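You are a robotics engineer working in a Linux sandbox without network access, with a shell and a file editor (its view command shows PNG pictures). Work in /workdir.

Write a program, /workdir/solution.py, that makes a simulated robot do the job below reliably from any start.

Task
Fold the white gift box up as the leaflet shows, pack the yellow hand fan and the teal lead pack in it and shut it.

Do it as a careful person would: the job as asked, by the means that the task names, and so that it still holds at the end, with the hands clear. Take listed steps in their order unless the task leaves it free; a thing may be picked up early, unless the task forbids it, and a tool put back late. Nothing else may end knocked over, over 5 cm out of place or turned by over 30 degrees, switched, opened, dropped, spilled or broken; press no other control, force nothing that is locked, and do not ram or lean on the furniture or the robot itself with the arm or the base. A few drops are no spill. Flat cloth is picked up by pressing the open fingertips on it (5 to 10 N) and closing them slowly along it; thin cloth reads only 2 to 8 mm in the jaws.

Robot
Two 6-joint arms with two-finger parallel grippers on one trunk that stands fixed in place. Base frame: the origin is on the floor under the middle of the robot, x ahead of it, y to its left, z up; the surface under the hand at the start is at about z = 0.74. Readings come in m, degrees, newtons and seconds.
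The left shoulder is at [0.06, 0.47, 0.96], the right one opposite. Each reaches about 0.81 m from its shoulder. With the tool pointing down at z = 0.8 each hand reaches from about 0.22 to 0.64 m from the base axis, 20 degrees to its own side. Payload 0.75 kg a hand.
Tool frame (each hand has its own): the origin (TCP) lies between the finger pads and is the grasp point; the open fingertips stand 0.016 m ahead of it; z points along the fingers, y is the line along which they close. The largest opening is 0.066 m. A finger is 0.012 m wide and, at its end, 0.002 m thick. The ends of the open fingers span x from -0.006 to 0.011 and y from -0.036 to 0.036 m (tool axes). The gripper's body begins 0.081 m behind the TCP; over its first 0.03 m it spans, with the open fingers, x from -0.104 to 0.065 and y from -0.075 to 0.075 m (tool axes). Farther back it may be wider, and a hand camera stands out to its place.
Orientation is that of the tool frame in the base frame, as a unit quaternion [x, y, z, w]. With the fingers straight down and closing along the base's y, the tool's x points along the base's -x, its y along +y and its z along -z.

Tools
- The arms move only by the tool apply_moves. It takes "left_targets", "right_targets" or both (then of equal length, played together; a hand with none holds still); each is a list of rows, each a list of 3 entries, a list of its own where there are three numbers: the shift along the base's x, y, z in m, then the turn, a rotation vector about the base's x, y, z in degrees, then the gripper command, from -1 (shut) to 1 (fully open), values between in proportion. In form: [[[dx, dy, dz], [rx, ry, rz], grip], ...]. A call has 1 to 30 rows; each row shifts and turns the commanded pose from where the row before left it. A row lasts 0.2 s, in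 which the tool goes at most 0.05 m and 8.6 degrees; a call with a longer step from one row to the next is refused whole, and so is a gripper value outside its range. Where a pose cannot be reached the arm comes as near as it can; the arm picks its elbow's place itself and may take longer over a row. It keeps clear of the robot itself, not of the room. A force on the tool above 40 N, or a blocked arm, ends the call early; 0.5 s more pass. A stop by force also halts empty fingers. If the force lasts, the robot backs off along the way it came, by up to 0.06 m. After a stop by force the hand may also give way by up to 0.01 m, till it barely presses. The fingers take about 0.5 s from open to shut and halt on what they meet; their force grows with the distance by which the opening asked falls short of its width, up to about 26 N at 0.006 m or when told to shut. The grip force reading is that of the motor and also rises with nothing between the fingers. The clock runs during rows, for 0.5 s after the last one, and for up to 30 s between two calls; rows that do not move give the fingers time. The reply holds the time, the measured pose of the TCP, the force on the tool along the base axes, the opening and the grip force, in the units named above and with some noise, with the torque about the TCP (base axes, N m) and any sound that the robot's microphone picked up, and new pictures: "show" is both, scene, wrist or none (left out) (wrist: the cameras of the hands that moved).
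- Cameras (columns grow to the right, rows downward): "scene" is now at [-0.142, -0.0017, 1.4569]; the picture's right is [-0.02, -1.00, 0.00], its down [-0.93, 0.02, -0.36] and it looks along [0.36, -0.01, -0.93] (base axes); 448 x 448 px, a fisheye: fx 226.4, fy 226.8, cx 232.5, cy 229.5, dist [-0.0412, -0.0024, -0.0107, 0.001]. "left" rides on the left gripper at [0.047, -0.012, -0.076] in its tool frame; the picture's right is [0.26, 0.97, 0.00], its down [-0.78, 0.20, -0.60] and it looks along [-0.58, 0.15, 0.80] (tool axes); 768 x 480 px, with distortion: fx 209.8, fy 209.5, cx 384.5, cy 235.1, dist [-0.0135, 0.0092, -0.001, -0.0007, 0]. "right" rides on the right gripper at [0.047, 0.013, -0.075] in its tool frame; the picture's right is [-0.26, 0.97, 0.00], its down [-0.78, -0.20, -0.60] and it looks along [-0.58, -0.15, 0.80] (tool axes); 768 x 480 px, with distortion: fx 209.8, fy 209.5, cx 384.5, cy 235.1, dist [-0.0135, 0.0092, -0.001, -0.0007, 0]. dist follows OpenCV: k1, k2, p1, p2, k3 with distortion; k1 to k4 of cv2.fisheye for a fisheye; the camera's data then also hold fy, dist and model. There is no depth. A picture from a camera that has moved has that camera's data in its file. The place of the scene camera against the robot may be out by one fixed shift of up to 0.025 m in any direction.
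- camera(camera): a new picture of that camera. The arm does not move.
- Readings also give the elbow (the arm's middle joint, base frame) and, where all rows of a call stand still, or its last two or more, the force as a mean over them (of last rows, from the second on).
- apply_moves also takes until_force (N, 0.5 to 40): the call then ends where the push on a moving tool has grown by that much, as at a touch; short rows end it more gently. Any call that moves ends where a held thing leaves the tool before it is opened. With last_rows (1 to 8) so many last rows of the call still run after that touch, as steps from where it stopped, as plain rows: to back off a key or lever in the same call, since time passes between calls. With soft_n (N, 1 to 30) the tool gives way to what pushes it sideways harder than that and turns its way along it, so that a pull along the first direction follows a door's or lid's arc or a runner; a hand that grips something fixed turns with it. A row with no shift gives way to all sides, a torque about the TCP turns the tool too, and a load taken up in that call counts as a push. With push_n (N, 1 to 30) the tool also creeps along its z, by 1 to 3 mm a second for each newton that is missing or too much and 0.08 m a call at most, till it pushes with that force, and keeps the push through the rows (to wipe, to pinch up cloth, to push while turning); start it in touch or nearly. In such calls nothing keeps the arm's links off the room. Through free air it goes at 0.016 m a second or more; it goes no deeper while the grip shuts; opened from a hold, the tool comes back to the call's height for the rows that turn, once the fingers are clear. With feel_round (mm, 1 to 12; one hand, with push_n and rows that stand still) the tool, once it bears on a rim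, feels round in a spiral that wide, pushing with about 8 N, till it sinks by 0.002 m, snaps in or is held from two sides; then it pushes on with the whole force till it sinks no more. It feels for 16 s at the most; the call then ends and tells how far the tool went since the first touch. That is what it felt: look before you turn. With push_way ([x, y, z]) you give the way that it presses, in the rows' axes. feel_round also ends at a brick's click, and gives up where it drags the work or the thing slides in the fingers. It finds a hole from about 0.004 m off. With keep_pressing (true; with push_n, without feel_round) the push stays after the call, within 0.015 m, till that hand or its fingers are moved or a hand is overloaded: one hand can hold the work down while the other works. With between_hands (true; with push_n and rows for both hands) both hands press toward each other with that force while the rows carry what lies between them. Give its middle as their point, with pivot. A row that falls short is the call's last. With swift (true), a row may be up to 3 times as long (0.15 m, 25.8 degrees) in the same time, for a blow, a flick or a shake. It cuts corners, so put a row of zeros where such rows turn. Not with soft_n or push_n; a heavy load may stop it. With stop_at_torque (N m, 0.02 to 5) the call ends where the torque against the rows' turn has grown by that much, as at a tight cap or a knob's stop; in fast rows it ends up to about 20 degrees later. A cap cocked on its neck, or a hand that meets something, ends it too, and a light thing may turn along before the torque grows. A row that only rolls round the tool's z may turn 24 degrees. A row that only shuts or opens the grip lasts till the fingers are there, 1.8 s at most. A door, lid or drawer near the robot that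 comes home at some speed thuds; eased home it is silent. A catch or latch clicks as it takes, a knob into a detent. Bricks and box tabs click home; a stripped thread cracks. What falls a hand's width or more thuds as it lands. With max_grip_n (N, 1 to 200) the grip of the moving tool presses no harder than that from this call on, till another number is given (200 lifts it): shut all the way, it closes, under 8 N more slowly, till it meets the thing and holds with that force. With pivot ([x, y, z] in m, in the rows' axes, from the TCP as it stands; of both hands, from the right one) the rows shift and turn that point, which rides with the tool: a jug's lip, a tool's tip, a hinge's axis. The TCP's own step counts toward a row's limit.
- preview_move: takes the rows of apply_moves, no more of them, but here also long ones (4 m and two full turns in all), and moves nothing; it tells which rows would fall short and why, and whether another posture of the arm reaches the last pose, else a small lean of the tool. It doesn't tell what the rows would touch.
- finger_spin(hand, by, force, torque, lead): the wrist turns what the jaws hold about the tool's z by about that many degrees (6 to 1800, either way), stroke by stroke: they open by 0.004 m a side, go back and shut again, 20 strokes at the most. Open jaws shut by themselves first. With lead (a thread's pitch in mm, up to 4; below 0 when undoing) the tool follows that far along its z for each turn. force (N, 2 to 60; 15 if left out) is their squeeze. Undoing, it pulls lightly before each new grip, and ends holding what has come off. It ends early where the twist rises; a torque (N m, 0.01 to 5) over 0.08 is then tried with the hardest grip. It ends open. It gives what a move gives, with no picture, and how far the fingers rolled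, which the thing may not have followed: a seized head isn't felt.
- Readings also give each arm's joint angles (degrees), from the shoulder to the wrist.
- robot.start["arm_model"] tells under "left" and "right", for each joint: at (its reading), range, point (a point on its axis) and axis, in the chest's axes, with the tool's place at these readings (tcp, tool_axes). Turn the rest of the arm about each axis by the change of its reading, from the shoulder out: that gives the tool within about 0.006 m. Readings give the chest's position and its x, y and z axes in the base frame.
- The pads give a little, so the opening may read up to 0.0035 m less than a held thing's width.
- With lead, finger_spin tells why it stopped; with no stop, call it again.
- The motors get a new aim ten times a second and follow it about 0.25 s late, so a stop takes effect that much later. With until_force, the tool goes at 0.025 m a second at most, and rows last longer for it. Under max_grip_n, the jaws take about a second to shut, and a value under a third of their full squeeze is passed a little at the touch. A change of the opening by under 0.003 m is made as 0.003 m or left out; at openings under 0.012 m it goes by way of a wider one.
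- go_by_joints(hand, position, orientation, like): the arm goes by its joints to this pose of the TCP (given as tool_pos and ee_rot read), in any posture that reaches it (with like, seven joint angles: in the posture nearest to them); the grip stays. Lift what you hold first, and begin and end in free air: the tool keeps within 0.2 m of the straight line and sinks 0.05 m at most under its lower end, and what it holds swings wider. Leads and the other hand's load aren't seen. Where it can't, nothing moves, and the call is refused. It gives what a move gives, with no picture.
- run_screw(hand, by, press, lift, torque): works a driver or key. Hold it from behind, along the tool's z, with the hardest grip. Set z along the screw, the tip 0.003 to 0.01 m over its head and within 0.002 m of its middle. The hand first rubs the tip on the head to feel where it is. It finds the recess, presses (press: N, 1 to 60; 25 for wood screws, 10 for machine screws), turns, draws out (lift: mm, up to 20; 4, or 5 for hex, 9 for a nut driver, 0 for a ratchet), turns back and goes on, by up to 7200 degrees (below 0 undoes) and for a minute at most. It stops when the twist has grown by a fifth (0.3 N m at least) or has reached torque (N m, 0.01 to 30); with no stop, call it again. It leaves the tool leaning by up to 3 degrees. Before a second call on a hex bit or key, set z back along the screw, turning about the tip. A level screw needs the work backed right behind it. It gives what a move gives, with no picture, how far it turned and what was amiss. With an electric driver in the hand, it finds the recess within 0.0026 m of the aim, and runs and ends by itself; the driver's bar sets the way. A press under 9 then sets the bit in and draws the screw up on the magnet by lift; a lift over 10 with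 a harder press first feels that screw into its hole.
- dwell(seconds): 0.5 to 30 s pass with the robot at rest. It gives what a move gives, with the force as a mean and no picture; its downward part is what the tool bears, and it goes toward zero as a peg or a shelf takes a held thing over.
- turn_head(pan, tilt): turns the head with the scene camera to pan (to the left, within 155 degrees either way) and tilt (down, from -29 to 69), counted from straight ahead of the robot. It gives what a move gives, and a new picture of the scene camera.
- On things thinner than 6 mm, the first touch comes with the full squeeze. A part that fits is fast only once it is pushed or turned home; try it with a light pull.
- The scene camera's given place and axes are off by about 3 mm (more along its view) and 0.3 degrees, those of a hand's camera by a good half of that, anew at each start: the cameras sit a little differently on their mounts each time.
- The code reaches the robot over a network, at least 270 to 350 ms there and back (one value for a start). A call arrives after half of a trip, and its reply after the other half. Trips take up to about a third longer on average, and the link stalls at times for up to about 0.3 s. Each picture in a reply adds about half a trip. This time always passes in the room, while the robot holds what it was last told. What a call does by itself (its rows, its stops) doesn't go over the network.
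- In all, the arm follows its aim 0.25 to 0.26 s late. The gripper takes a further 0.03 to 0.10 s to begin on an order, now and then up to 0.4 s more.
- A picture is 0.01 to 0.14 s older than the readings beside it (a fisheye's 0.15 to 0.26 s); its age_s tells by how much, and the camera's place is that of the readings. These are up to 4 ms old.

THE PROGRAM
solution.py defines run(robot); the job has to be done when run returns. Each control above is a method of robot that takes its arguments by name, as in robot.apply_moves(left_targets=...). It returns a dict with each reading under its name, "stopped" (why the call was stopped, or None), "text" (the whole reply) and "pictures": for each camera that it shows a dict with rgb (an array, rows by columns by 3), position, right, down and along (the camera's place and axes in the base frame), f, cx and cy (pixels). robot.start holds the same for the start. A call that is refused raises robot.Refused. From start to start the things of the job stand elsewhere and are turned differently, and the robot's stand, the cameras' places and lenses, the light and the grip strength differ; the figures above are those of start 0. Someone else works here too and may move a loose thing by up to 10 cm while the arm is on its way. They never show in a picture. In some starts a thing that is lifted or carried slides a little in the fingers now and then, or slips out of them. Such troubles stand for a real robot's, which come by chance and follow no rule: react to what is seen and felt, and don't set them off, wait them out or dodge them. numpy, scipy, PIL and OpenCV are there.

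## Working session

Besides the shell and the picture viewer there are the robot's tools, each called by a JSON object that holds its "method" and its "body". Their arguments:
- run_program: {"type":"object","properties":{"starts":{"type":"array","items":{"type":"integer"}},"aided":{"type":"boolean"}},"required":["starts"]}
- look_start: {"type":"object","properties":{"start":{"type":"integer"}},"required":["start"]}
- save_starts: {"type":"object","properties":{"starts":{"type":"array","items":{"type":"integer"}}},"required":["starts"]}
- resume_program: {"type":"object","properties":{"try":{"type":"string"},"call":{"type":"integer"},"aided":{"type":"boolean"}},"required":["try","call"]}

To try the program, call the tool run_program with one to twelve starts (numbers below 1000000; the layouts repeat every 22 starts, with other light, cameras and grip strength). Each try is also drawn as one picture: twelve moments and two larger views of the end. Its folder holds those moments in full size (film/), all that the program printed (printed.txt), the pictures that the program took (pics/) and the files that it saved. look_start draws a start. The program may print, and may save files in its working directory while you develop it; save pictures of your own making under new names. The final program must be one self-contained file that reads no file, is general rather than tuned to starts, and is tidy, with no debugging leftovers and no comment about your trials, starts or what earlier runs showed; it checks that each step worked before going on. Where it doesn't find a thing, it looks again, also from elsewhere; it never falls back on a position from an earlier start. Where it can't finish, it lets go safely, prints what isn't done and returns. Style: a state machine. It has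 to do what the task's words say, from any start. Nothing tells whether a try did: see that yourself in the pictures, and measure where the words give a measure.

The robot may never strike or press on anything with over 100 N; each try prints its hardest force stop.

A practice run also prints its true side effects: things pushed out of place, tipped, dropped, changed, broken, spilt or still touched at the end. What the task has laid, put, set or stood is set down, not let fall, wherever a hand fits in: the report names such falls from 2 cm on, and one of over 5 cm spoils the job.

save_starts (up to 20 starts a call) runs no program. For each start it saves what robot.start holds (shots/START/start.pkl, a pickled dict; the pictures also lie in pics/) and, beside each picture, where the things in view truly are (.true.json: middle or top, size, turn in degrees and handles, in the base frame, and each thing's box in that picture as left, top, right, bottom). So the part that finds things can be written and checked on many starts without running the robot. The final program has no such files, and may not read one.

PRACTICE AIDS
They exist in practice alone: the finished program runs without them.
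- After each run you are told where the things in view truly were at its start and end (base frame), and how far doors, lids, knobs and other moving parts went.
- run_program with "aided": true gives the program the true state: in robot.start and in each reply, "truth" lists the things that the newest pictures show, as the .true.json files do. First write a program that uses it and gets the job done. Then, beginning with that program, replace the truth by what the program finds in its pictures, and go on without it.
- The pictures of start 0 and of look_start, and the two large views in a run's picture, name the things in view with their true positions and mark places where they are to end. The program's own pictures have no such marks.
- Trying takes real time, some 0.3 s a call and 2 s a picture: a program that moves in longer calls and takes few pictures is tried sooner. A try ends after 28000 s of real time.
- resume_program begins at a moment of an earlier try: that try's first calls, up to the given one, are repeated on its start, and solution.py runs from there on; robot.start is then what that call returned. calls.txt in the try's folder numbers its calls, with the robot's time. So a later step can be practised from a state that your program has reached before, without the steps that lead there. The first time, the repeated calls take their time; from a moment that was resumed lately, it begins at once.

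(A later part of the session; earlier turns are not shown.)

```bash
cd /workdir && cat dev/p3_see.py dev/p3t_things.py
```

```text
# ---------------------------------------------------------------- seeing

def is_mat(c):
    return (c[..., 1] > 1.3 * c[..., 0] + 3) & (c[..., 1] > 1.02 * c[..., 2]) & (c[..., 0] < 95)


def is_card(c, mat):
    """Without colour, and lighter than the robot's own grey, going by how light the mat is."""
    return (c[..., 0] > 0.78 * c[..., 1]) & (c[..., 2] > 0.68 * c[..., 1]) & (c[..., 1] > 0.78 * mat[1])


class View:
    """One picture, with the camera's pose as it was read and as it is reckoned to be."""

    def __init__(self, name, reply):
        picture = reply['pictures'][name]
        self.name, self.lens = name, picture
        self.rgb = cv2.GaussianBlur(np.asarray(picture['rgb'], np.float32), (0, 0), 0.7)
        u, _, v = np.linalg.svd(np.array([picture['right'], picture['down'], picture['along']]).T)
        self.read = (np.array(picture['position']) * 1000, u @ v)
        self.at, self.axes = self.read
        self.joints = joint_readings(reply, name) if name in HANDS else None
        self.slack = np.zeros(6)
        mat = self.rgb[is_mat(self.rgb)]
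        self.mat = np.median(mat, axis=0) if len(mat) > 500 else np.array([40.0, 90.0, 65.0])

    def corrected(self, error):
        """The camera's pose, given the errors of the joints' zeros and of its mount."""
        at, axes = self.read
        if self.joints is None:
            return at + error[:3], to_matrix(error[3:]) @ axes
        p0, R0 = forward(self.name, self.joints)
        p, R = forward(self.name, self.joints + error[:6])
        return p + R @ ((at - p0) @ R0 + error[6:9]), R @ to_matrix(error[9:]) @ R0.T @ axes

    def locate(self, error):
        at, axes = self.corrected(error)
        self.at, self.axes = at + self.slack[:3], to_matrix(self.slack[3:]) @ axes

    def pixels(self, points):
        return self.through_lens((np.asarray(points) - self.at) @ self.axes)

    def through_lens(self, q):
        d = self.lens['dist']
        if self.lens['model'] == 'fisheye':
            r = np.hypot(q[..., 0], q[..., 1]) + 1e-9
            angle = np.arctan2(r, q[..., 2])
            k = angle * np.polyval([d[3], d[2], d[1], d[0], 1], angle ** 2) / r
            x, y = q[..., 0] * k, q[..., 1] * k
        else:
            depth = np.maximum(q[..., 2], 0.01)
            a, b = q[..., 0] / depth, q[..., 1] / depth
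            r2 = np.minimum(a * a + b * b, 9)
            k = np.polyval([d[4], d[1], d[0], 1], r2)
            x = a * k + 2 * d[2] * a * b + d[3] * (r2 + 2 * a * a)
            y = b * k + d[2] * (r2 + 2 * b * b) + 2 * d[3] * a * b
        return np.stack([self.lens['cx'] + self.lens['f'] * x, self.lens['cy'] + self.lens['fy'] * y], -1)

    def colours(self, pixels):
        pixels = np.clip(pixels, -50, 2000).astype(np.float32)
        return cv2.remap(self.rgb, pixels[..., 0], pixels[..., 1], cv2.INTER_LINEAR)

    def from_above(self, xs, ys, height):
        x, y = np.meshgrid(xs, ys, indexing='ij')
        return self.colours(self.pixels(np.stack([x, y, np.full_like(x, TABLE + height)], -1)))


def joint_readings(reply, hand):
    return np.array(reply[hand + '_joint angles'])[[0, 1, 3, 4, 5, 6]]


def find_blank(view):
    """Rough place of the flat blank in a picture of the scene camera, or None."""
    step, reach = 4.0, 85
    xs, ys = np.arange(-200, 1000, step), np.arange(-700, 700, step)
    top = view.from_above(xs, ys, CARD)
    mat = is_mat(top)
    card = is_card(top, view.mat) & (cv2.blur(mat.astype(np.float32), (61, 61)) > 0.03)
    evidence = card.astype(np.float32) - mat
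    best = (0.45, None)
    for yaw in range(-180, 180, 3):
        shape = np.zeros((2 * reach + 1, 2 * reach + 1), np.uint8)
        for *_, outline in PANELS.values():
            cv2.fillPoly(shape, [np.round((outline @ rot_z(yaw)[:2, :2].T)[:, ::-1] / step + reach).astype(np.int32)], 1)
        pattern = 2.0 * shape - cv2.dilate(shape, np.ones((13, 13)))
        score = cv2.matchTemplate(evidence, pattern.astype(np.float32), cv2.TM_CCORR) / np.abs(pattern).sum()
        i, j = np.unravel_index(score.argmax(), score.shape)
        if score[i, j] > best[0]:
            best = (score[i, j], Box([xs[i + reach], ys[j + reach], yaw]))
    return best[1]


def fingertip_pixels(views):
    """The near corners of the two open fingertips, from several pictures of one hand's camera."""
    view = views[0]
    lightest = np.max([v.rgb[..., 1] for v in views], axis=0)
    found = []
    for s in (1, -1):
        guess = np.round(fingertip_guess(view, s, np.zeros(12))).astype(int)
        patch = lightest[guess[1] - 16:guess[1] + 17, guess[0] - 16:guess[0] + 17]
        patch = cv2.resize(patch, None, fx=4, fy=4, interpolation=cv2.INTER_LINEAR)
        dark, light = np.percentile(patch, (4, 70))
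        v, u = np.nonzero(patch < (dark + light) / 2)
        outward = (-0.7 * s, -0.7) if s * SIDE[view.name] < 0 else (-0.25 * s, -0.97)
        k = np.argmax(u * outward[0] + v * outward[1])
        clear = light > 2.2 * dark and 4 < u[k] < 128 and 4 < v[k] < 128
        found.append(guess - 16 + (np.array([u[k], v[k]]) + 0.5) / 4 - 0.5 if clear else None)
    return found


def fingertip_guess(view, s, error):
    p, R = forward(view.name, view.joints + error[:6])
    at, axes = view.corrected(error)
    return view.through_lens((p + R @ [8.5, 33.0 * s, 16.0] - at) @ axes)


def model_edges(view, frames):
    """The edge samples in view: their numbers, places, pixels, pixel normals, and whether card lies behind."""
    R = np.array([frames[name][0] for name in NAMES])[EDGE_PANEL]
    at = np.einsum('nij,nj->ni', R, EDGE_AT) + np.array([frames[name][1] for name in NAMES])[EDGE_PANEL]
    out, face = np.einsum('nij,nj->ni', R, EDGE_OUT), R[:, :, 2]
    facing = (face * unit(view.at - at)).sum(1)
    at = at + face * np.sign(facing)[:, None] * CARD / 2
    pixel = view.pixels(at)
    along = unit(view.pixels(at + np.cross(face, out)) - pixel)
    normal = view.pixels(at + out) - pixel
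    normal = unit(normal - along * (normal * along).sum(1)[:, None])
    height, width = view.rgb.shape[:2]
    distance = np.linalg.norm(at - view.at, axis=1)
    seen = ((np.abs(facing) > 0.12) & ((at - view.at) @ view.axes[:, 2] > 0.3 * distance)
            & (pixel > 4).all(1) & (pixel < [width - 5, height - 5]).all(1))
    k = np.nonzero(seen)[0]
    aside = unit(out[k] - unit(at[k] - view.at) * (out[k] * unit(at[k] - view.at)).sum(1)[:, None]) * 3
    hidden = first_hit(frames, view.at, at[k]) < 1 - 8 / distance[k]
    behind = first_hit(frames, view.at, at[k] + aside) < np.inf
    k, behind = k[~hidden], behind[~hidden]
    return k, at[k], pixel[k], normal[k], behind


def match_edges(view, frames, reach):
    """For each edge sample, where the picture shows the edge: number, place, normal and miss in pixels."""
    k, at, pixel, normal, behind = model_edges(view, frames)
    k, at, pixel, normal = k[~behind], at[~behind], pixel[~behind], normal[~behind]
    if not len(k):
        return k, at, normal, np.zeros(0)
    steps = np.arange(-reach - 4, reach + 4.1, 0.5)
    profile = view.colours(pixel[:, None] + steps[:, None] * normal[:, None])
    drop = profile[:, 6:-10, 0] - profile[:, 10:-6, 0]
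    drop *= is_card(profile[:, :-16], view.mat) & is_mat(profile[:, 16:])
    rows, best = np.arange(len(k)), drop.argmax(1)
    good = (drop[rows, best] > 15) & (best > 0) & (best < drop.shape[1] - 1)
    best = np.clip(best, 1, drop.shape[1] - 2)
    a, b, c = drop[rows, best - 1], drop[rows, best], drop[rows, best + 1]
    miss = steps[8:-8][best] + 0.25 * (a - c) / np.minimum(a - 2 * b + c, -1e-6) * ((a > 0) & (c > 0))
    return k[good], at[good], normal[good], miss[good]


class Sight:
    """Fits the box model to pictures, and learns on the way how far the arms and cameras are out."""

    PRIOR = {'left': [1.5, 1.5, 1.5, 3, 3, 3, 2, 2, 2, 0.25, 0.25, 0.25], 'scene': [15, 15, 15, 0.3, 0.3, 0.3]}
    PRIOR['right'] = PRIOR['left']
    SLACK = np.array([0.7, 0.7, 0.7, 0.12, 0.12, 0.12])

    def __init__(self):
        self.error = {name: np.zeros(len(prior)) for name, prior in self.PRIOR.items()}
        self.fingertips = {}

    def _camera_slope(self, view):
        """How the camera's pose changes with each error."""
        error = self.error[view.name]
        at, axes = view.corrected(error)
        moved = [view.corrected(error + 0.01 * e) for e in np.eye(len(error))]
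        return np.array([np.r_[a - at, to_vector(R @ axes.T)] for a, R in moved]).T / 0.01

    def _fingertip_rows(self, hand):
        view, found = self.fingertips[hand]
        error = self.error[hand]
        for s, pixel in zip((1, -1), found):
            if pixel is not None:
                guess = fingertip_guess(view, s, error)
                yield np.array([fingertip_guess(view, s, error + 0.01 * e) - guess for e in np.eye(12)]).T / 0.01, pixel - guess

    def fit(self, views, box, reaches, place_doubt=(30, 30, 10), fold_doubt=None, learn=False):
        """Moves box onto the pictures. Gives the number of edge points that agree."""
        start, fold_doubt = box.but(), fold_doubt or {}
        names = list(self.PRIOR) if learn else []
        doubt = [place_doubt, [fold_doubt.get(name, 0.01) for name in FOLDS]]
        doubt += [self.PRIOR[name] for name in names] + [self.SLACK] * len(views)
        ends = np.cumsum([len(d) for d in doubt])
        span = [slice(end - len(d), end) for end, d in zip(ends, doubt)]
        weight = 1 / np.concatenate(doubt) ** 2
        for reach in reaches:
            off = [box.place - start.place, [box.folds[name] - start.folds[name] for name in FOLDS]]
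            off = np.concatenate(off + [self.error[name] for name in names] + [v.slack for v in views])
            frames, slopes, misses = box.frames(), [], []
            for view, own in zip(views, span[-len(views):]):
                view.locate(self.error[view.name])
                k, at, normal, miss = match_edges(view, frames, reach)
                pixel = view.pixels(at)
                shift = np.stack([((view.pixels(at + 0.1 * e) - pixel) * normal).sum(1) / 0.1 for e in np.eye(3)], 1)

                def turn(centre):
                    return np.radians(np.cross(at - centre, shift))

                slope = np.zeros((len(k), len(off)))
                slope[:, :3] = np.c_[shift[:, :2], turn(box.point(0, 0, 0))[:, 2]]
                for j, name in enumerate(FOLDS):
                    R, t = frames[name]
                    axis = R @ np.cross(PANELS[name][2], UP)
                    slope[:, 3 + j] = turn(R @ PANELS[name][1] + t) @ axis * CARRIES[EDGE_PANEL[k], j]
                slope[:, own] = -np.c_[shift, turn(view.at)]
                if learn:
                    slope[:, span[2 + names.index(view.name)]] = slope[:, own] @ self._camera_slope(view)
                slopes.append(slope)
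                misses.append(miss)
            slope, miss = np.vstack(slopes), np.concatenate(misses)
            fixed, pull = np.diag(weight), -weight * off
            for hand in self.fingertips if learn else ():
                block = span[2 + names.index(hand)]
                for rows, gap in self._fingertip_rows(hand):
                    fixed[block, block] += rows.T @ rows / 0.7 ** 2
                    pull[block] += rows.T @ gap / 0.7 ** 2
            step = np.zeros(len(off))
            for scale in np.geomspace(reach, max(reach / 8, 0.6), 6):
                trust = 1 / (1 + ((miss - slope @ step) / scale) ** 2) ** 2
                step = np.linalg.solve(fixed + (slope.T * trust) @ slope, pull + slope.T @ (trust * miss))
            box.place += step[:3]
            for name, change in zip(FOLDS, step[span[1]]):
                box.folds[name] += change
            for name, block in zip(names, span[2:]):
                self.error[name] = self.error[name] + step[block]
            for view, own in zip(views, span[-len(views):]):
                view.slack = view.slack + step[own]
        for view in views:
            view.locate(self.error[view.name])
        return int((np.abs(miss - slope @ step) < 1.2).sum())


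class Outlines:
    """Card and mat as each camera sees them on the table's plane, to compare with the shadows that a box casts there."""

    STEP = 3.0
    XS, YS = np.arange(170, 590, STEP), np.arange(-480, 480, STEP)

    def __init__(self, views):
        self.views, self.evidence = views, []
        for view in views:
            top = view.from_above(self.XS, self.YS, 0)
            clear_of_trunk = (self.XS > 245) | (view.at[0] > TRUNK_X)
            self.evidence.append((is_card(top, view.mat) & clear_of_trunk[:, None]).astype(np.int8) - is_mat(top))

    def score(self, box):
        """Card less mat within the shadows; corners under the table count against the box."""
        corners = [PANELS[name][3] @ R[:, :2].T + t for name, (R, t) in box.frames().items()]
        points, ends = np.vstack(corners), np.cumsum([len(c) for c in corners])
        score = -2 * np.maximum(TABLE - 3 - points[:, 2], 0).sum()
        for view, evidence in zip(self.views, self.evidence):
            cast = view.at + (points - view.at) * (view.at[2] - TABLE) / np.maximum(view.at[2] - points[:, 2:], 20)
            cells = np.round((cast[:, 1::-1] - [self.YS[0], self.XS[0]]) * 16 / self.STEP).astype(np.int32)
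            shadow = np.zeros(evidence.shape, np.uint8)
            for panel in np.split(cells, ends[:-1]):
                cv2.fillConvexPoly(shadow, panel, 1, shift=4)
            score += evidence[shadow > 0].sum()
        return score

    def search(self, box, folds):
        """The box moved, and with these folds changed, to fit best: by drawing ever closer round the best guesses."""
        def guess(values):
            return box.but(dict(zip(folds, values[3:])), values[:3])

        def merit(values):
            return self.score(guess(values)) - 12 * np.sum(((values - start) / doubt) ** 2)

        start = np.array([*box.place, *(box.folds[name] for name in folds)])
        doubt, random = np.array([45.0, 45.0, 14.0] + [25.0] * len(folds)), np.random.default_rng(0)
        middle, spread = start, np.diag(doubt ** 2)
        for _ in range(12):
            guesses = sorted([middle, *random.multivariate_normal(middle, spread, 30 + 12 * len(start))], key=merit)
            best = np.array(guesses[-len(guesses) // 6:])
            spread = 0.85 * np.cov(best.T) + 0.15 * spread
            middle = best.mean(0)
        return guess(middle)


# ---------------------------------------------------------------- the things to pack
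# A thing's frame: origin on the table under its middle, x along it (the fan's toward the end of its handle).

def is_yellow(c, shaded):
    """Colours here are relative to the mat's. In the shade of the box they are dimmer."""
    return (c[..., 0] > 1.7 * c[..., 1]) & (c[..., 2] < 0.88 * c[..., 1]) & (c[..., 1] > (0.4 if shaded else 0.55))


def is_teal(c, shaded):
    red, blue = c[..., 0] / (c[..., 1] + 0.01) - 1, c[..., 2] / (c[..., 1] + 0.01) - 1
    least_red, least_green = (-0.15, 0.4) if shaded else (0.05, 0.9)
    return (blue > 0.14) & (blue < 0.45) & (blue > 0.5 * red) & (red > least_red) & (c[..., 1] > least_green)


def block(*ends):
    """Corners of a block from its ends, each as x, half width, bottom and top."""
    return np.array([(x, y, z) for x, half, *heights in ends for y in (-half, half) for z in heights], float)


def drum(centre, tilt, *rings):
    """Points round a drum from its rings, each as height along the axis and radius."""
    a = np.arange(0, 360, 20)
    return np.vstack([np.c_[r * cos(a), r * sin(a), np.full(len(a), h)] for h, r in rings]) @ rot_y(tilt).T + centre


@dataclass(eq=False)
class Thing:
    name: str
    colour: Callable
    parts: list     # convex solids
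    yaws: tuple     # turns after which it looks the same
    grip: tuple     # where the fingertips go
    width: float    # across the jaws
    clear: float    # how far from the middle of the table it is out of the way
    bed: tuple      # its place in the box: x, y, yaw
    leeway: float   # how far from that it may lie
    prop: float     # how high over the floor it is let go
    cant: tuple     # how it is tipped then
    nudge: float    # how far it is pushed toward the back wall, to leave room for the flap

    def solids(self, place):
        return [part @ rot_z(place[2]).T + [place[0], place[1], TABLE] for part in self.parts]

    def turn(self, start, end):
        """The least turn that makes the thing at one place look as it does at the other."""
        return wrap((end[2] - start[2]) * len(self.yaws)) / len(self.yaws)


# The pack lies across the box, and the handle of the head-heavy fan rests on it.
LEAD_PACK = Thing('lead pack', is_teal, [block((-45, 12, 0, 22), (45, 12, 0, 22))], yaws=(0, 180),
                  grip=(0, 0, 7), width=23, clear=320, bed=(1, 56, 180), leeway=33, prop=3, cant=(-14, 0, 0), nudge=10)
HAND_FAN = Thing('hand fan', is_yellow, [drum((-58.6, 0, 33.5), 13, (-27.5, 27), (27.5, 30)), block((-32, 16, 12, 42), (78, 16, 0, 25))],
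                 yaws=(0,), grip=(-4, 0, 14), width=33, clear=400, bed=(5, 0, 90), leeway=22, prop=8, cant=(0, -11, 0), nudge=0)
THINGS = (LEAD_PACK, HAND_FAN)
TABLE_XS, TABLE_YS = np.arange(170, 660, 3.0), np.arange(-660, 660, 3.0)


def outline_sum(solids, view, evidence):
    """The sum of the evidence within the outline of the solids, and the outline's area, in pixels."""
    hulls = [view.pixels(solid) for solid in solids]
    corner = np.floor(np.vstack(hulls).min(0)) - 1
    size = np.clip(np.ceil(np.vstack(hulls).max(0)) + 2 - corner, 1, 600).astype(int)
    zoom = int(np.clip(240 // size.max(), 1, 6))
    mask = np.zeros(size[::-1] * zoom, np.uint8)
    for hull in hulls:
        points = np.clip(((hull - corner + 0.5) * zoom - 0.5) * 16, -20000, 20000).astype(np.int32)
        cv2.fillConvexPoly(mask, cv2.convexHull(points), 1, shift=4)
    mask = cv2.resize(mask.astype(np.float32), tuple(size), interpolation=cv2.INTER_AREA)
    window = cv2.warpAffine(evidence, np.c_[np.eye(2), -corner], tuple(size), flags=cv2.INTER_NEAREST)
    return float((mask * window).sum()), float(mask.sum())


def climb(score, place):
    """Shifts and turns a place, in ever smaller steps, for as long as its score grows."""
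    best = score(place)
    for size in (12, 6, 3, 1.5, 0.7):
        for _ in range(10):
            steps = np.vstack([rot_z(place[2]).T * [1, 1, 0.8], [[-sin(place[2]), cos(place[2]), turn] for turn in (1, -1)]]) * size
            tries = place + np.vstack([steps, -steps])
            scores = list(map(score, tries))
            if max(scores) <= best:
                break
            best, place = max(scores), tries[int(np.argmax(scores))]
    return place


def find_thing(thing, view, near=None, shaded=False):
    """How well a picture shows a thing (up to 1), and its place (x, y, yaw); with near, it is sought only round there."""
    coloured = thing.colour(view.rgb / view.mat, shaded).astype(np.float32)
    evidence = np.where(coloured, 1, -1.0 * is_mat(view.rgb)).astype(np.float32)
    x, y = np.meshgrid(TABLE_XS, TABLE_YS, indexing='ij')
    pixels = np.clip(view.pixels(np.stack([x, y, np.full_like(x, TABLE + 20)], -1)), -50, 2000).astype(np.float32)
    blob = cv2.remap(coloured, pixels[..., 0], pixels[..., 1], cv2.INTER_NEAREST) > 0
    if near is not None:
        blob &= np.hypot(x - near[0], y - near[1]) < 240
    _, labels = cv2.connectedComponents(cv2.dilate(blob.astype(np.uint8), np.ones((5, 5))))
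    sizes = np.bincount(labels[blob], minlength=1)
    if sizes.max() < 40:
        return 0, None

    def score(place):
        return outline_sum(thing.solids(place), view, evidence)[0]

    middle = np.c_[x[blob], y[blob]][labels[blob] == sizes.argmax()].mean(0)
    starts = sorted((np.array([*middle, yaw]) for yaw in range(0, 360 // len(thing.yaws), 20)), key=score)
    place = max((climb(score, start) for start in starts[-5:]), key=score)
    if place[0] > TABLE_XS[-1]:
        return 0, None
    solids = thing.solids(place)
    within, area = outline_sum(solids, view, coloured)
    spilt = outline_sum([1.5 * solid - 0.5 * solid.mean(0) for solid in solids], view, coloured)[0] - within
    return (score(place) - spilt) / (area + 1), place
```

```bash
cd /workdir && cat dev/p4_move.py dev/p5_hands.py
```

```text
# ---------------------------------------------------------------- moving

class Trouble(Exception):
    """A step did not go as it should."""


class Pose:
    """Middle of the fingertips, tool axes, opening of the jaws, and the force that the tips are to exert."""

    def __init__(self, tip, axes, gap=0.0, force=(0, 0, 0)):
        self.tip, self.axes, self.gap, self.force = np.array(tip, float), axes, gap, np.array(force, float)

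    def but(self, by=(0, 0, 0), **changes):
        pose = Pose(**{**vars(self), **changes})
        pose.tip = pose.tip + by
        return pose

    def turned(self, centre, vector):
        R = to_matrix(vector)
        return Pose(centre + R @ (self.tip - centre), R @ self.axes, self.gap, R @ self.force)

    def toward(self, goal, share):
        turn = to_matrix(to_vector(goal.axes @ self.axes.T) * share)
        return Pose(self.tip + (goal.tip - self.tip) * share, turn @ self.axes,
                    self.gap + (goal.gap - self.gap) * share, self.force + (goal.force - self.force) * share)

    def joints(self, hand, near=None):
        return inverse(hand, self.tip - self.axes @ TIP, self.axes, near)


def levers(hand, q):
    """Torque about each joint (N m) for each newton at the fingertips."""
    elbow, wrist, R, axes = chain(hand, q)
    tip = wrist + R @ (TIP + [0, 0, WRIST])
    return np.cross(axes, tip - np.array([shoulder(hand)] * 2 + [elbow] + [wrist] * 3)) / 1000


class Arms:
    """Moves the fingertips to true poses, allowing for the soft joints and the errors of their readings."""

    STIFFNESS = np.radians([43, 265, 227, 10, 37, 10])      # of the joints, in N m a degree

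    def __init__(self, robot):
        self.robot, self.reply, self.sight = robot, robot.start, Sight()
        self.aim = {hand: self.read_pose(hand) for hand in HANDS}
        self.goal = {hand: self.pose(hand) for hand in HANDS}
        self.lean = {hand: np.zeros(6) for hand in HANDS}
        self.trim = {hand: np.zeros(6) for hand in HANDS}
        self.clicks = 0

    def call(self, control, **arguments):
        try:
            reply = getattr(self.robot, control)(**arguments)
        except self.robot.Refused as refusal:
            raise Trouble(f'{control} was refused: {refusal}') from refusal
        self.reply = {**self.reply, 'pictures': {}, **reply}
        self.clicks += sum(line.count('click') for line in reply['text'].splitlines() if line.startswith('heard'))
        return self.reply

    def read_pose(self, hand):
        return np.array(self.reply[hand + '_tool_pos']) * 1000, Rotation.from_quat(self.reply[hand + '_ee_rot']).as_matrix()

    def offsets(self, hand):
        return self.sight.error[hand][:6]

    def joints(self, hand):
        q = joint_readings(self.reply, hand)
        exact = inverse(hand, *self.read_pose(hand), q)
        return (q if exact is None or np.abs(exact - q).max() > 2 else exact) + self.offsets(hand)

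    def gap(self, hand):
        return self.reply[hand + '_width'] * 1000

    def pose(self, hand):
        p, R = forward(hand, self.joints(hand))
        return Pose(p + R @ TIP, R, self.gap(hand))

    def solve(self, hand, pose, near):
        """The joint angles for a pose that are next to `near`, with the wrist's spin kept off its stop."""
        q = pose.joints(hand, near)
        if q is None:
            raise Trouble(f'the {hand} hand cannot reach {pose.tip.round()}')
        q[5] = np.clip(near[5] + wrap(q[5] - near[5]), *(self.offsets(hand)[5] + np.array([-1, 1]) * SPIN_LIMIT))
        return q

    def goal_joints(self, hand):
        return self.solve(hand, self.goal[hand], self.joints(hand))

    def jump(self, hand, pose):
        """Goes to a pose by the joints, which also puts the robot's aim and ours in step again."""
        q = self.solve(hand, pose, self.joints(hand))
        p, R = self._aim(hand, pose, q)
        self.call('go_by_joints', hand=hand, position=(p / 1000).tolist(), orientation=Rotation.from_matrix(R).as_quat().tolist(),
                  like=np.insert(q - self.offsets(hand), 2, 0).tolist())
        self.aim[hand], self.goal[hand] = (p, R), pose

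    def _aim(self, hand, pose, q):
        aim = motor_aim(hand, q - self.offsets(hand), self.lean[hand]) + self.trim[hand]
        return forward(hand, aim + levers(hand, q) @ pose.force / self.STIFFNESS)

    def _row(self, hand, pose, q):
        """The row that takes the aim on to pose, and the joints there."""
        after = self.solve(hand, pose, q)
        self.lean[hand] = np.clip(self.lean[hand] + (after - q) / 0.04, -1, 1)
        p, R = self._aim(hand, pose, after)
        shift, turn = p - self.aim[hand][0], to_vector(R @ self.aim[hand][1].T)
        if np.linalg.norm(shift) + np.linalg.norm(turn) < 1e-6:
            shift, turn = np.zeros(3), np.zeros(3)
        share = min(1, 49 / (np.linalg.norm(shift) + 1e-9), 8.5 / (np.linalg.norm(turn) + 1e-9))
        self.aim[hand] = (self.aim[hand][0] + shift * share, to_matrix(turn * share) @ self.aim[hand][1])
        return [(shift * share / 1000).tolist(), (turn * share).tolist(), float(np.clip(pose.gap / 33 - 1, -1, 1))], after

    def _steps(self, paths, step, turn):
        """The poses of each hand from row to row."""
        paths = {hand: [self.goal[hand]] + (path if isinstance(path, list) else [path]) for hand, path in paths.items()}
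        steps = []
        for i in range(1, max(map(len, paths.values()))):
            legs = {hand: (path[min(i, len(path)) - 1], path[min(i, len(path) - 1)]) for hand, path in paths.items()}
            count = 1 + int(max(max(np.linalg.norm(b.tip - a.tip) / step, np.linalg.norm(b.force - a.force) / 4,
                                    np.linalg.norm(to_vector(b.axes @ a.axes.T)) / turn) for a, b in legs.values()) - 1e-6)
            steps += [{hand: a.toward(b, k / count) for hand, (a, b) in legs.items()} for k in range(1, count + 1)]
        return steps

    def move(self, paths, step=30, turn=7, rest=0, show='none', sliding=False, **options):
        """Takes each hand in paths through its poses, by at most step mm and turn degrees in 0.2 s.

        One jolt on the way is borne with. With sliding, card may also slip out of the jaws."""
        steps, jolts = self._steps(paths, step, turn), 0
        if any(pose.joints(hand) is None for poses in steps for hand, pose in poses.items()):
            raise Trouble('a pose is out of reach')
        steps += steps[-1:] * rest
        while steps:
            targets = {}
            for hand in paths:
                q, targets[hand + '_targets'] = self.goal_joints(hand), []
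                for poses in steps[:30]:
                    row, q = self._row(hand, poses[hand], q)
                    targets[hand + '_targets'].append(row)
                    self.goal[hand] = poses[hand]
            self.call('apply_moves', show=show if len(steps) <= 30 else 'none', **targets, **options)
            why = self.reply['stopped'] or ('a pose is out of reach' if 'out of reach' in self.reply['text'] else '')
            if not why:
                steps = steps[30:]
                continue
            self.recover(paths)
            jolts += 'force' in why
            row = re.search(r'row (\d+)', why)
            if not row or not (sliding if 'left the tool' in why else 'force' in why and jolts < 2):
                raise Trouble(why)
            steps = steps[min(int(row.group(1)), len(steps) - 1):]

    def recover(self, moved):
        """After a stop, which makes both arms go slack: those that moved stay put, the other takes up its goal again."""
        goals = {hand: self.pose(hand).but(gap=self.goal[hand].gap) if hand in moved else self.goal[hand] for hand in HANDS}
        for hand in sorted(HANDS, key=lambda hand: hand in moved):
            self.jump(hand, goals[hand])

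    def shortfall(self, hand):
        return self.goal_joints(hand) - self.joints(hand)

    def settle(self, *hands):
        """In free air: nudges the joints that friction has caught off their goal, and learns what they still fall short by."""
        caught = [hand for hand in hands if np.linalg.norm(self.goal[hand].tip - self.pose(hand).tip) > 3]
        for hand in caught:
            short = self.shortfall(hand)
            self.lean[hand] = np.where(np.abs(short) > 0.12, np.sign(short), self.lean[hand])
        if caught:
            self.move({hand: self.goal[hand] for hand in caught}, rest=2)
        for hand in hands:
            self.trim[hand] = self.trim[hand] + 0.7 * np.clip(self.shortfall(hand), -0.5, 0.5)

    def view(self, camera):
        if camera not in self.reply['pictures']:
            self.call('camera', camera=camera)
        view = View(camera, self.reply)
        view.locate(self.sight.error[camera])
        return view



# ---------------------------------------------------------------- working at the box
# Places and directions are given in the box's frame for the left hand, and mirrored for the right.

X, Y = np.array([1.0, 0.0, 0.0]), np.array([0.0, 1.0, 0.0])
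OPEN = 66.0
CAMERAS = ('scene',) + HANDS


def lean(inward=0, ahead=0):
    """The way the fingers point: down, but turned toward the other hand and toward the lid."""
    return rot_x(-inward) @ rot_y(-ahead) @ -UP


def arc(hinge, out, angle, radius):
    """The point at that radius on a panel that lay along `out` and has been folded up by angle."""
    return hinge + (out * cos(angle) + UP * sin(angle)) * radius


def lookout(hand, x, y, height, spin=45, inward=0, ahead=0):
    """A pose in the base frame from which a hand's camera looks at the table."""
    s = SIDE[hand]
    return Pose([x, y, TABLE + height], rot_x(-s * inward) @ rot_y(-ahead) @ rot_z(-s * spin) @ tool_axes(-UP, Y), OPEN)


def stretched(hand, pose):
    q = pose.joints(hand)
    return q is None or q[2] < 34 or q[1] > 66


def within_reach(hand, pose, least=0, about=None):
    """The pose with the hand leaning back toward the shoulder as far as the arm needs, if need be about one axis only."""
    axis = unit(np.cross(UP, shoulder(hand) - pose.tip))
    axis = axis if about is None else about * np.sign(about @ axis)
    poses = [pose.but(axes=to_matrix(axis * angle) @ pose.axes) for angle in range(least, 36)]
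    return next((near for near in poses if not stretched(hand, near)), poses[-1])


class Hands(Arms):
    """Poses, small moves and looks at the box."""

    def __init__(self, robot):
        super().__init__(robot)
        self.box = None         # the box as it was last seen or felt
        self.plan = None        # the box as the step in hand is to leave it
        self.latched = set()    # folds that no longer move

    @property
    def headroom(self):
        return 175.0 if self.box and self.box.folds['back'] > 45 else 120.0

    def mirror(self, hand):
        return self.box.axes * [1, SIDE[hand], 1]

    def local(self, hand, point):
        return self.box.local(point) * [1, SIDE[hand], 1]

    def at(self, hand, point, along=-UP, closing=Y, gap=0, finger=0, force=(0, 0, 0), frame=None):
        """A pose with the point between the fingertips, or at the one on the side `finger` (1 or -1) of closing."""
        R, origin = frame or (self.box.axes, self.box.point(0, 0, 0))
        M = R * [1, SIDE[hand], 1]
        axes = tool_axes(M @ along, M @ closing * SIDE[hand])
        return Pose(origin + M @ point - axes[:, 1] * SIDE[hand] * finger * gap / 2, axes, gap, self.mirror(hand) @ force)

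    def overhead(self, hand, pose):
        """The pose raised over everything on the table, and drawn in as far as the arm needs."""
        pose = pose.but(tip=[*pose.tip[:2], max(pose.tip[2], TABLE + self.headroom)], force=(0, 0, 0))
        nearer = (pose.but(unit(shoulder(hand) - pose.tip) * [mm, mm, 0]) for mm in range(0, 300, 8))
        return next((near for near in nearer if not stretched(hand, near)), pose)

    def travel(self, goals):
        """Takes each hand up, across by its joints, and down to its goal."""
        paths = {}
        for hand, goal in goals.items():
            ends = [self.overhead(hand, pose) for pose in (self.goal[hand], goal)]
            a, b = (pose.joints(hand) for pose in ends)
            if a is None or b is None:
                raise Trouble('a pose is out of reach')
            across = [forward(hand, q) for q in np.linspace(a, b, 5)[1:]]
            paths[hand] = [ends[0], *(self.overhead(hand, Pose(p + R @ TIP, R, goal.gap)) for p, R in across), goal]
        self.move(paths, step=45, turn=8.3)
        self.settle(*goals)

    def go_aside(self, *hands):
        """Takes hands out of each other's way, to where their cameras see the box."""
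        x, y, _ = self.box.place
        self.travel({hand: self.at(hand, [10, 200, self.headroom + 20], lean(10), Y - 0.15 * X, OPEN,
                                   frame=(np.eye(3), np.array([x, y if y * SIDE[hand] > 0 else 0, TABLE]))) for hand in hands})

    def hold(self, hand, pose, brace=(0, 0, 0)):
        """Presses the box on the table with the shut fingertips; brace is a side force against the other hand's."""
        self.travel({hand: pose.but(8 * UP)})
        self.move({hand: [pose, pose.but(force=-13 * UP), pose.but(force=self.mirror(hand) @ brace - 13 * UP)]}, step=4)

    def pin(self, hand, pose, brace=(0, 0, 0)):
        """Holds the box down, and has the other hand's camera make sure that it is still where it was."""
        place = self.box.place.copy()
        self.hold(hand, pose, brace)
        self.inspect([OTHER[hand]])
        if np.linalg.norm(self.box.place - place) > 15:
            raise Trouble('the box has moved')

    def let_go(self, hand):
        """Lifts a hand that holds the box down and takes it aside."""
        pose = self.pose(hand).but(gap=self.goal[hand].gap)
        self.move({hand: [pose, pose.but(15 * UP), self.overhead(hand, pose)]})
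        self.go_aside(hand)

    def pinches(self, hand):
        return 0.4 < self.gap(hand) < 5

    def check_pinch(self, hand, what):
        if not self.pinches(hand):
            raise Trouble(f'the {what} is not in the {hand} jaws')

    def scoop(self, hand, hinge, out, length, tilt=8, depth=24, firm=1.0):
        """Lifts a flat panel by its edge with the pad of one open finger, and pinches it upright.

        Gives a maker of poses for that finger on the panel's arc. A try that slips leaves the edge a
        little raised, which gives the next one a better purchase."""
        def finger(angle, radius, push=0, down=0, gap=OPEN, tilt=tilt):
            force = -arc(0, out, angle, push * firm) - down * UP
            pose = self.at(hand, arc(centre, out, angle, radius), -arc(0, out, 90 - tilt, 1), out, gap, 1, force)
            return within_reach(hand, pose, about=pose.axes[:, 1])

        for _ in range(5):
            centre = np.array([*hinge, 0.0])
            self.travel({hand: finger(0, length + 3.5).but(8 * UP)})
            self.move({hand: [finger(0, length + 3.5), finger(0, length + 3.5, down=2.5), finger(0, length, 4, 2)]}, step=4, rest=2)
            pose = self.pose(hand)
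            touch = self.local(hand, pose.tip + pose.axes[:, 1] * SIDE[hand] * OPEN / 2) - centre
            centre = centre + touch @ UP * UP + np.clip(touch @ out - length, -2, 2) * out
            self.move({hand: [finger(0, length, 3.5, 1)] + [finger(angle, length, 3) for angle in (0, 3, 15, 27, 39, 51, 63)]})
            self.move({hand: [finger(72, length - 4), finger(80, length - 24), finger(83, length - depth, gap=26)]}, step=10, rest=1)
            self.move({hand: finger(87, length - depth, gap=0, tilt=3)}, step=10, rest=3)
            if self.pinches(hand):
                return finger
            firm = min(firm + 0.05, 1)
        raise Trouble(f'the {hand} hand could not lift a panel off the table')

    def fit(self, views, box, place_doubt=(20, 20, 8), folds=None):
        """Fits a box's place and these folds, or else all that stand loose, to the edges in the pictures."""
        folds = folds or {name: 9 for name, angle in box.folds.items() if abs(angle) > 5 and name not in self.latched}
        return self.sight.fit(views, box, (25, 15, 8, 4, 3), place_doubt, folds)

    def look(self, cameras, **doubts):
        """Brings the box up to date where it can have changed only a little."""
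        if self.fit([self.view(camera) for camera in cameras], self.box, **doubts) < 30:
            raise Trouble('the box does not look as it should')

    def inspect(self, cameras, folds=(), trust=250):
        """Finds the box anew. It is taken to be as planned, unless a wide search over its place and these folds beats that by trust."""
        views = [self.view(camera) for camera in cameras]
        outlines = Outlines(views)
        rivals = [self.plan.but()] + [outlines.search(box, folds) for box in dict.fromkeys((self.plan, self.box))]
        merits = [self.fit(views, box) + outlines.score(box) for box in rivals]
        merits[0] += trust
        self.box = self.plan = rivals[int(np.argmax(merits))]

    def verify(self, cameras, *folds):
        """Makes sure that these folds have come out as planned."""
        plan = self.plan
        self.inspect(cameras, folds)
        for name in folds:
            if abs(self.box.folds[name] - plan.folds[name]) > 22:
                raise Trouble(f'the {name} fold stands at {self.box.folds[name]:.0f} degrees, not {plan.folds[name]:.0f}')

    def confirm(self, *folds):
        """Takes both hands aside, and verifies the box from there."""
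        self.go_aside(*HANDS)
        self.verify(HANDS, *folds)
```

```bash
cd /workdir && cat dev/p6_job.py
```

```text
# ---------------------------------------------------------------- folding

SIDE_HINGE = np.array([0, HALF_L, CARD / 2])
PRESS = CARD + 1.5                      # height of fingertips that rest on the flat card
TWIST = {'back': 157, 'front': 133}     # how far the ears of each wall are turned in
MIDDLE = np.array([290.0, 0, 0])        # where both hands reach the flat blank
WORK = np.array([398.0, 0, 0])          # where the front wall clears the robot's trunk


def ears_of(wall, angle):
    return {f'{hand} {wall} ear': angle for hand in HANDS}


class Folding(Hands):
    """Creases spring back by two fifths and more, so each is folded well past the angle that it is to keep."""

    def __init__(self, robot):
        super().__init__(robot)
        self.near, self.far = HANDS     # the hands that take the first and the second wing
        self.creased = set()            # the walls that have been creased

    def find_box(self):
        for pan, tilt in ((0, 62), (0, 68), (20, 55), (-20, 55)):
            self.call('turn_head', pan=pan, tilt=tilt)
            for camera in CAMERAS:
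                box = find_blank(self.view(camera))
                if box:
                    return box
        raise Trouble('the flat box is nowhere to be seen')

    def survey(self):
        """Finds the flat blank, and learns from its edges how far the arms and cameras are out."""
        self.sight = Sight()
        self.box = self.plan = None
        for hand, s in SIDE.items():
            self.jump(hand, lookout(hand, 330, 330 * s, 220))
        box = self.find_box()
        views, middle = [self.view('scene')], np.clip(box.place[1], -60, 60)
        for x, y, *rest in ((330, 200, 160, 80), (420, 130, 140, 40, 35, 20), (380, 130, 120, 0, 10, -10), (310, 130, 110, 50, 30)):
            self.move({hand: lookout(hand, x, middle + s * y, *rest) for hand, s in SIDE.items()}, rest=1, show='wrist')
            views += [self.view(hand) for hand in HANDS]
        for hand in HANDS:
            own = [view for view in views if view.name == hand]
            self.sight.fingertips[hand] = (own[0], fingertip_pixels(own))
        agreeing = self.sight.fit(views, box, (40, 30, 20, 12, 6, 3, 3), learn=True)
        self.goal = {hand: self.pose(hand).but(gap=OPEN) for hand in HANDS}
        if agreeing < 600:
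            raise Trouble('the pictures of the flat box do not agree')
        self.box = self.plan = box
        self.near, self.far = sorted(HANDS, key=self.way_to_wing)

    # The wings of the lid, which also serve as handles

    def hold_blank(self, hand):
        """Holds the flat blank down by its back wall, as near to the middle as the arm reaches."""
        poses = [within_reach(hand, self.at(hand, [x, y, PRESS]), 26) for x, y in ((70, 30), (70, 65), (70, 100), (20, 100))]
        self.pin(hand, next((pose for pose in poses if not stretched(hand, pose)), poses[-1]))

    def crease_wing(self, hand):
        """Scoops a wing off the table and irons it onto the lid, so that it stands up by itself."""
        self.go_aside(hand)
        self.hold_blank(OTHER[hand])
        self.plan = self.box.but({hand + ' wing': 88})
        finger = self.scoop(hand, (190, 110), Y, 65.5)
        over = [finger(angle, 42, gap=36) for angle in (100, 120, 140, 158)]
        self.move({hand: [finger(88, 42, gap=30), *over, finger(172, 42, down=3, gap=36)]}, step=12, rest=1)
        self.move({hand: [finger(*at, gap=50) for at in ((150, 46), (125, 62), (105, 85), (85, 105))]}, step=20, rest=2)

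    def wing_grip(self, hand, box, gap=0, out=0, force=(0, 0, 0)):
        along = -X * sin(6) - Y * cos(6)
        return self.at(hand, [181, 135, 0] - along * out, along, -UP, gap, 0, force, box.frames()[hand + ' wing'])

    def way_to_wing(self, hand):
        return np.linalg.norm(self.wing_grip(hand, self.box).tip - shoulder(hand))

    def take_wing(self, hand):
        """Pinches a wing from above, after creasing it if it does not stand up yet."""
        if self.box.folds[hand + ' wing'] < 55:
            self.crease_wing(hand)
        self.plan = self.box.but({hand + ' wing': 88})
        self.travel({hand: self.wing_grip(hand, self.plan, 50, 55)})
        self.move({hand: [self.wing_grip(hand, self.plan, gap) for gap in (50, 0)]}, step=15, rest=3)
        self.check_pinch(hand, 'wing')
        self.box = self.plan

    def carry(self, hand, place):
        """Slides the box to a place by the wing that is in the jaws, sets it flat and lets go."""
        def leaning(more):
            back = max(self.box.folds['back'], 82) + more
            return self.box.but({'back': back, 'lid': 3 - back} if 'back' in self.creased else {})

        self.plan, flat = leaning(0).but(place=place), leaning(4).but(place=place)
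        self.move({hand: [self.wing_grip(hand, box) for box in leaning(0).on_the_way(place, 5)]}, step=10, turn=3, rest=1)
        self.check_pinch(hand, 'wing')
        self.move({hand: self.wing_grip(hand, flat)}, step=10, rest=1)
        self.move({hand: [self.wing_grip(hand, flat, 40, out) for out in (0, 45)]}, step=15)
        self.box = self.plan

    def centre_blank(self):
        self.take_wing(self.near)
        self.let_go(self.far)
        self.carry(self.near, MIDDLE)
        self.inspect([self.far])

    # The long walls and their ears

    def crease_back_wall(self):
        """Folds the back wall over the floor by a wing, with the lid kept level, and presses the crease."""
        hand, other = self.far, self.near

        def grip(back, lid, wing, bend=0, press=0):
            """With the back wall and the lid at these angles to the table."""
            box = self.box.but({'back': back, 'lid': lid - back, hand + ' wing': wing})
            return self.wing_grip(hand, box, force=arc(0, X, back + 90, bend) - arc(0, X, back, press))

        def presser(back, lid):
            return self.at(other, arc(arc(np.array([HALF_W, 70, CARD + 2]), X, back, HEIGHT), X, lid, 12), lean(14))

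        self.plan = creased = self.box.but({'back': 82, 'lid': -79, hand + ' wing': 88, **ears_of('back', -25)})
        self.hold(other, self.at(other, [-16, 25, PRESS], lean(14)))
        raising = ((20, 20, 70, 1), (45, 42, 45, 1), (65, 45, 35, 1.5), (45, 5, 35), (45, -5, 40)) if self.box.folds['back'] < 50 else ()
        for stage in (*raising, (70, 0, 50, 2, 2), (92, 5, 60, 2.5, 2), (114, 13, 73, 2.5, 3)):
            self.move({hand: grip(*stage)}, step=8, turn=4, rest=1)
            self.check_pinch(hand, 'wing')
        self.move({other: [self.pose(other).but(gap=0), presser(150, 26).but(95 * UP)]})
        self.move({hand: [grip(130, 18, 80, 2, 1), grip(150, 26, 88, 2.5)]}, step=8, turn=4)
        self.check_pinch(hand, 'wing')
        self.move({other: presser(150, 26).but(4 * UP)}, rest=1)
        for down in (6, 12, 18):
            self.move({hand: grip(164, 31, 88, 1), other: presser(164, 31).but(force=-down * UP)}, step=6, rest=2)
        self.move({hand: grip(155, 28, 88, 2), other: presser(150, 26).but(20 * UP)})
        self.go_aside(other)
        self.move({hand: [grip(145, 22, 88, 1.8), grip(120, 12, 88, 1), grip(88, 3, 88)]}, step=10, rest=1)
        self.verify([other], 'back', 'lid')
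        self.box = self.plan = creased
        self.creased.add('back')

    def fold_back_wall(self):
        self.take_wing(self.far)
        if 'back' not in self.creased:
            self.crease_back_wall()
        self.carry(self.far, WORK)
        self.confirm('back', 'lid')

    def fold_front_wall(self):
        """Scoops the front wall up, and presses it down onto the floor with the pad of one finger."""
        hand, other = 'right', 'left'

        def pusher(angle, y=76, radius=56, down=0):
            point = arc(np.array([-HALF_W, y, 0]), -X, angle, radius) - arc(0, -X, angle + 90, 2)
            return self.at(hand, point, lean(8, 12), -X, 30, 1, -down * UP)

        if self.box.folds['front'] > 66:
            return
        self.pin(other, self.at(other, [40, 36, PRESS], lean(10, 2), -X), -2 * X)
        self.plan = self.box.but({'front': 88, **ears_of('front', -32)})
        self.scoop(hand, (-HALF_W, 55), -X, HEIGHT, tilt=5)
        self.move({hand: [pusher(86, 55), *map(pusher, (86, 100, 120, 140, 155)), pusher(166, down=7)]}, step=10, rest=1)
        for down in (12, 18):
            self.move({hand: pusher(166, down=down)}, rest=2)
        self.move({hand: [*map(pusher, (145, 120, 95)), pusher(85, radius=95)]}, step=12)
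        self.go_aside(hand)
        self.let_go(other)
        self.confirm('front')

    def ear_grip(self, hand, wall, ear, slant=88, gap=0, out=0, force=(0, 0, 0)):
        """The pose that holds an ear from above, with the ear and its wall at these angles."""
        s, name = 1 if wall == 'back' else -1, f'{hand} {wall} ear'
        frame = self.box.but({wall: slant, name: ear}).frames()[name]
        return self.at(hand, [s * (HALF_W + 49 + out), 149, 0], -s * X * cos(12) - Y * sin(12), -UP * s, gap, 0, force, frame)

    def pinch_ears(self, wall, *hands):
        def grip(hand, gap, out=0):
            return self.ear_grip(hand, wall, self.box.folds[f'{hand} {wall} ear'], self.box.folds[wall], gap, out)

        self.travel({hand: grip(hand, 36, 45) for hand in hands})
        self.move({hand: [grip(hand, 36), grip(hand, 0)] for hand in hands}, step=12, rest=3)
        for hand in hands:
            self.check_pinch(hand, wall + ' ear')

    def turn_in_ears(self, wall):
        """Pinches both ears of a wall and twists them in, each while the other hand steadies the box."""
        def twist(hand, start, end, count):
            return [self.ear_grip(hand, wall, ear) for ear in np.linspace(start, end, count)[1:]]

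        rest = 0.59 * (TWIST[wall] - 12)
        self.pinch_ears(wall, *HANDS)
        self.plan = self.box.but(ears_of(wall, rest))
        self.move({hand: twist(hand, self.box.folds[f'{hand} {wall} ear'], 80, 8) for hand in HANDS}, rest=1)
        for hand in HANDS:
            self.move({hand: twist(hand, 80, TWIST[wall], 5)}, rest=1)
            self.check_pinch(hand, wall + ' ear')
            self.move({hand: twist(hand, TWIST[wall], rest, 4)})
        self.move({hand: [self.ear_grip(hand, wall, rest, gap=22, out=out) for out in (0, 45)] for hand in HANDS}, step=15, rest=1)
        self.confirm(*ears_of(wall, rest))

    def squeeze_front_ears(self):
        """Straddles the front wall and its ears with both hands, and squeezes the ears flat against it."""
        def jaws(hand, x, y, gap):
            return self.at(hand, [x, y, 48], lean(8), -X, gap, 1)

        self.plan = self.box.but(ears_of('front', 88))
        self.travel({hand: jaws(hand, -64, 158, 38) for hand in HANDS})
        for stages, rest in (((-64, 125, 38), (-58, 98, 32), (-55, 90, 11)), 3), (((-55, 98, 30), (-55, 125, 32), (-58, 150, 38)), 1):
            self.move({hand: [jaws(hand, *stage) for stage in stages] for hand in HANDS}, step=8, rest=rest)
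        self.confirm(*ears_of('front', 88))

    # The double side walls

    def side_pose(self, hand, outer, top, inner, radius, gap=0, tool=None, finger=0, off=0, ahead=4, force=(0, 0, 0)):
        """A pose at the inner side wall, with the outer wall, the top strip and the inner wall at these angles to the table."""
        point = arc(arc(arc(SIDE_HINGE, Y, outer, 75.1), Y, top, 4.7), Y, inner, radius) - arc(0, Y, inner + 90, off)
        tool = inner if tool is None else tool
        return self.at(hand, point, X * sin(ahead) - arc(0, Y, tool, 1), -arc(0, Y, tool + 90, 1), gap, finger, force)

    def crease_side(self, hand):
        """Creases the top of a side wall. The inner crease is the weaker one, so the jaws clamp it flat meanwhile."""
        at = partial(self.side_pose, hand)

        def clamp(*stages):
            return [at(outer, tool, tool, -6) for outer, tool in stages]

        self.scoop(hand, (0, 198), Y, 73.5, tilt=5, depth=64, firm=0.6)
        self.move({hand: [at(*angles, 9) for angles in ((20, 28, 88), (45, 50, 89), (70, 72, 90), (89, 89, 90))]}, step=10, rest=1)
        self.move({hand: [at(89, 89, 90, radius, 14, finger=-1, off=1) for radius in (9, -6)]}, step=6, rest=1)
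        self.move({hand: clamp((88, 90))}, rest=3)
        self.move({hand: clamp((65, 92), (40, 96), (20, 100), (7, 104))}, step=8, rest=1)
        self.check_pinch(hand, 'side wall')
        self.move({hand: clamp((25, 104), (42, 107), (58, 114), (42, 106)) + [at(42, 106, 106, -6, 20)]}, step=8, rest=1)
        self.move({hand: at(38, 104, 100, 95, 36)}, step=15, rest=1)
        self.creased.add(hand)

    def square_back_wall(self, hand):
        """Changes from pressing on the floor to holding the back wall upright, and the box down, by an ear."""
        self.let_go(hand)
        self.look([hand])
        self.pinch_ears('back', hand)
        self.move({hand: self.ear_grip(hand, 'back', 86, 88.5, force=-2 * UP)}, step=4, turn=3, rest=1)
        self.move({hand: self.pose(hand).but(gap=0, force=self.mirror(hand) @ (-1.5 * Y - 13 * UP))}, rest=1)

    def ease_back_wall(self, hand, angle):
        """Takes the weight off the ear that holds the box, and leans the back wall out so that the side's top drops past it."""
        pose = self.pose(hand).but(gap=0, force=-2 * UP)
        self.move({hand: pose.turned(self.box.point(HALF_W, 0, 0), self.box.axes @ Y * angle)}, step=4, rest=1)

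    def roll_side(self, hand, first):
        """Raises the outer wall with one finger, and with the other rolls the inner wall over the ears into the box."""
        def lifting(outer, radius=64, tool=35):
            point = arc(SIDE_HINGE, Y, outer, radius) - arc(0, Y, outer + 90, 1)
            return self.at(hand, point, -arc(0, Y, tool, 1), -arc(0, Y, tool + 90, 1), OPEN, 1)

        def rolling(inner, tool, radius, ahead):
            tip = self.local(hand, self.side_pose(hand, 90, 170, inner, radius, off=0.75).tip)
            return self.side_pose(hand, 90, 170, inner, radius, (119 - tip[1]) / sin(tool), tool, -1, 0.75, ahead, -0.5 * Y)

        self.move({hand: [self.side_pose(hand, 30, 81, 95, 105, 40, 60, 0, 25, 0), lifting(22, 140), lifting(12, 115)]}, step=20)
        self.move({hand: [lifting(17, 72), lifting(42, 66)]}, step=8, rest=1)
        if first:
            self.square_back_wall(OTHER[hand])
        self.move({hand: [lifting(65), lifting(80), lifting(90, tool=40)]}, step=8, rest=1)
        for stage in ((165, 42, 24, 0), (185, 50, 27, 4), (210, 64, 32, 9), (235, 80, 36, 15), (252, 88, 38, 15), (261, 90, 38, 15)):
            self.move({hand: rolling(*stage)}, step=6, turn=4, rest=1, sliding=True)

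    def seat_side(self, hand, first):
        """Squeezes the double wall and wipes down along it, till its two tabs click into the floor's slots."""
        def straddle(z, gap, down=0):
            return self.at(hand, [0, 116, z], lean(0, 15), Y, gap, 0, -down * UP)

        for grip, ease in ((14, 3), (18, 2), (18, -2), (22, 3)):
            self.move({hand: straddle(42, 14)}, sliding=True)
            self.move({hand: straddle(42, 0)}, rest=6, sliding=True, max_grip_n=grip)
            if first:
                self.move({hand: straddle(42, 0, 4)}, sliding=True)
                self.ease_back_wall(OTHER[hand], ease)
            self.move({hand: [straddle(42, 0, 12), straddle(28, 0, 12)]}, step=3, rest=1, sliding=True)
            self.move({hand: self.pose(hand).but(gap=15)}, rest=2, sliding=True, max_grip_n=200)
            if self.clicks >= 2:
                return self.move({hand: straddle(110, 20)}, step=15)
        raise Trouble(f'the {hand} side wall did not click')

    def fold_side(self, hand):
        """The first side needs the back wall held square; after that it squares the box for the second."""
        other, first = OTHER[hand], hand == HANDS[0]
        layers = [f'{hand} {panel}' for panel in ('outer', 'top', 'inner')]
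        if layers[0] in self.latched:
            return
        self.pin(other, self.at(other, [0, 45, PRESS], lean(10), -X), -1.5 * Y)
        self.plan = self.box.but(dict.fromkeys(layers, 60))
        if hand not in self.creased:
            self.clicks = 0
            self.crease_side(hand)
        self.roll_side(hand, first)
        self.seat_side(hand, first)
        self.latched.update(layers, ('front', 'back', hand + ' front ear', hand + ' back ear'))
        self.box = self.plan = self.box.but(dict.fromkeys(self.latched, 90))
        if first:
            self.move({other: [self.ear_grip(other, 'back', 86, 90, *at) for at in ((0, 0), (22, 0), (22, 45))]}, step=15)
        else:
            self.move({other: [self.pose(other).but(rise * UP, gap=0) for rise in (0, 15)]})
        self.confirm()
```

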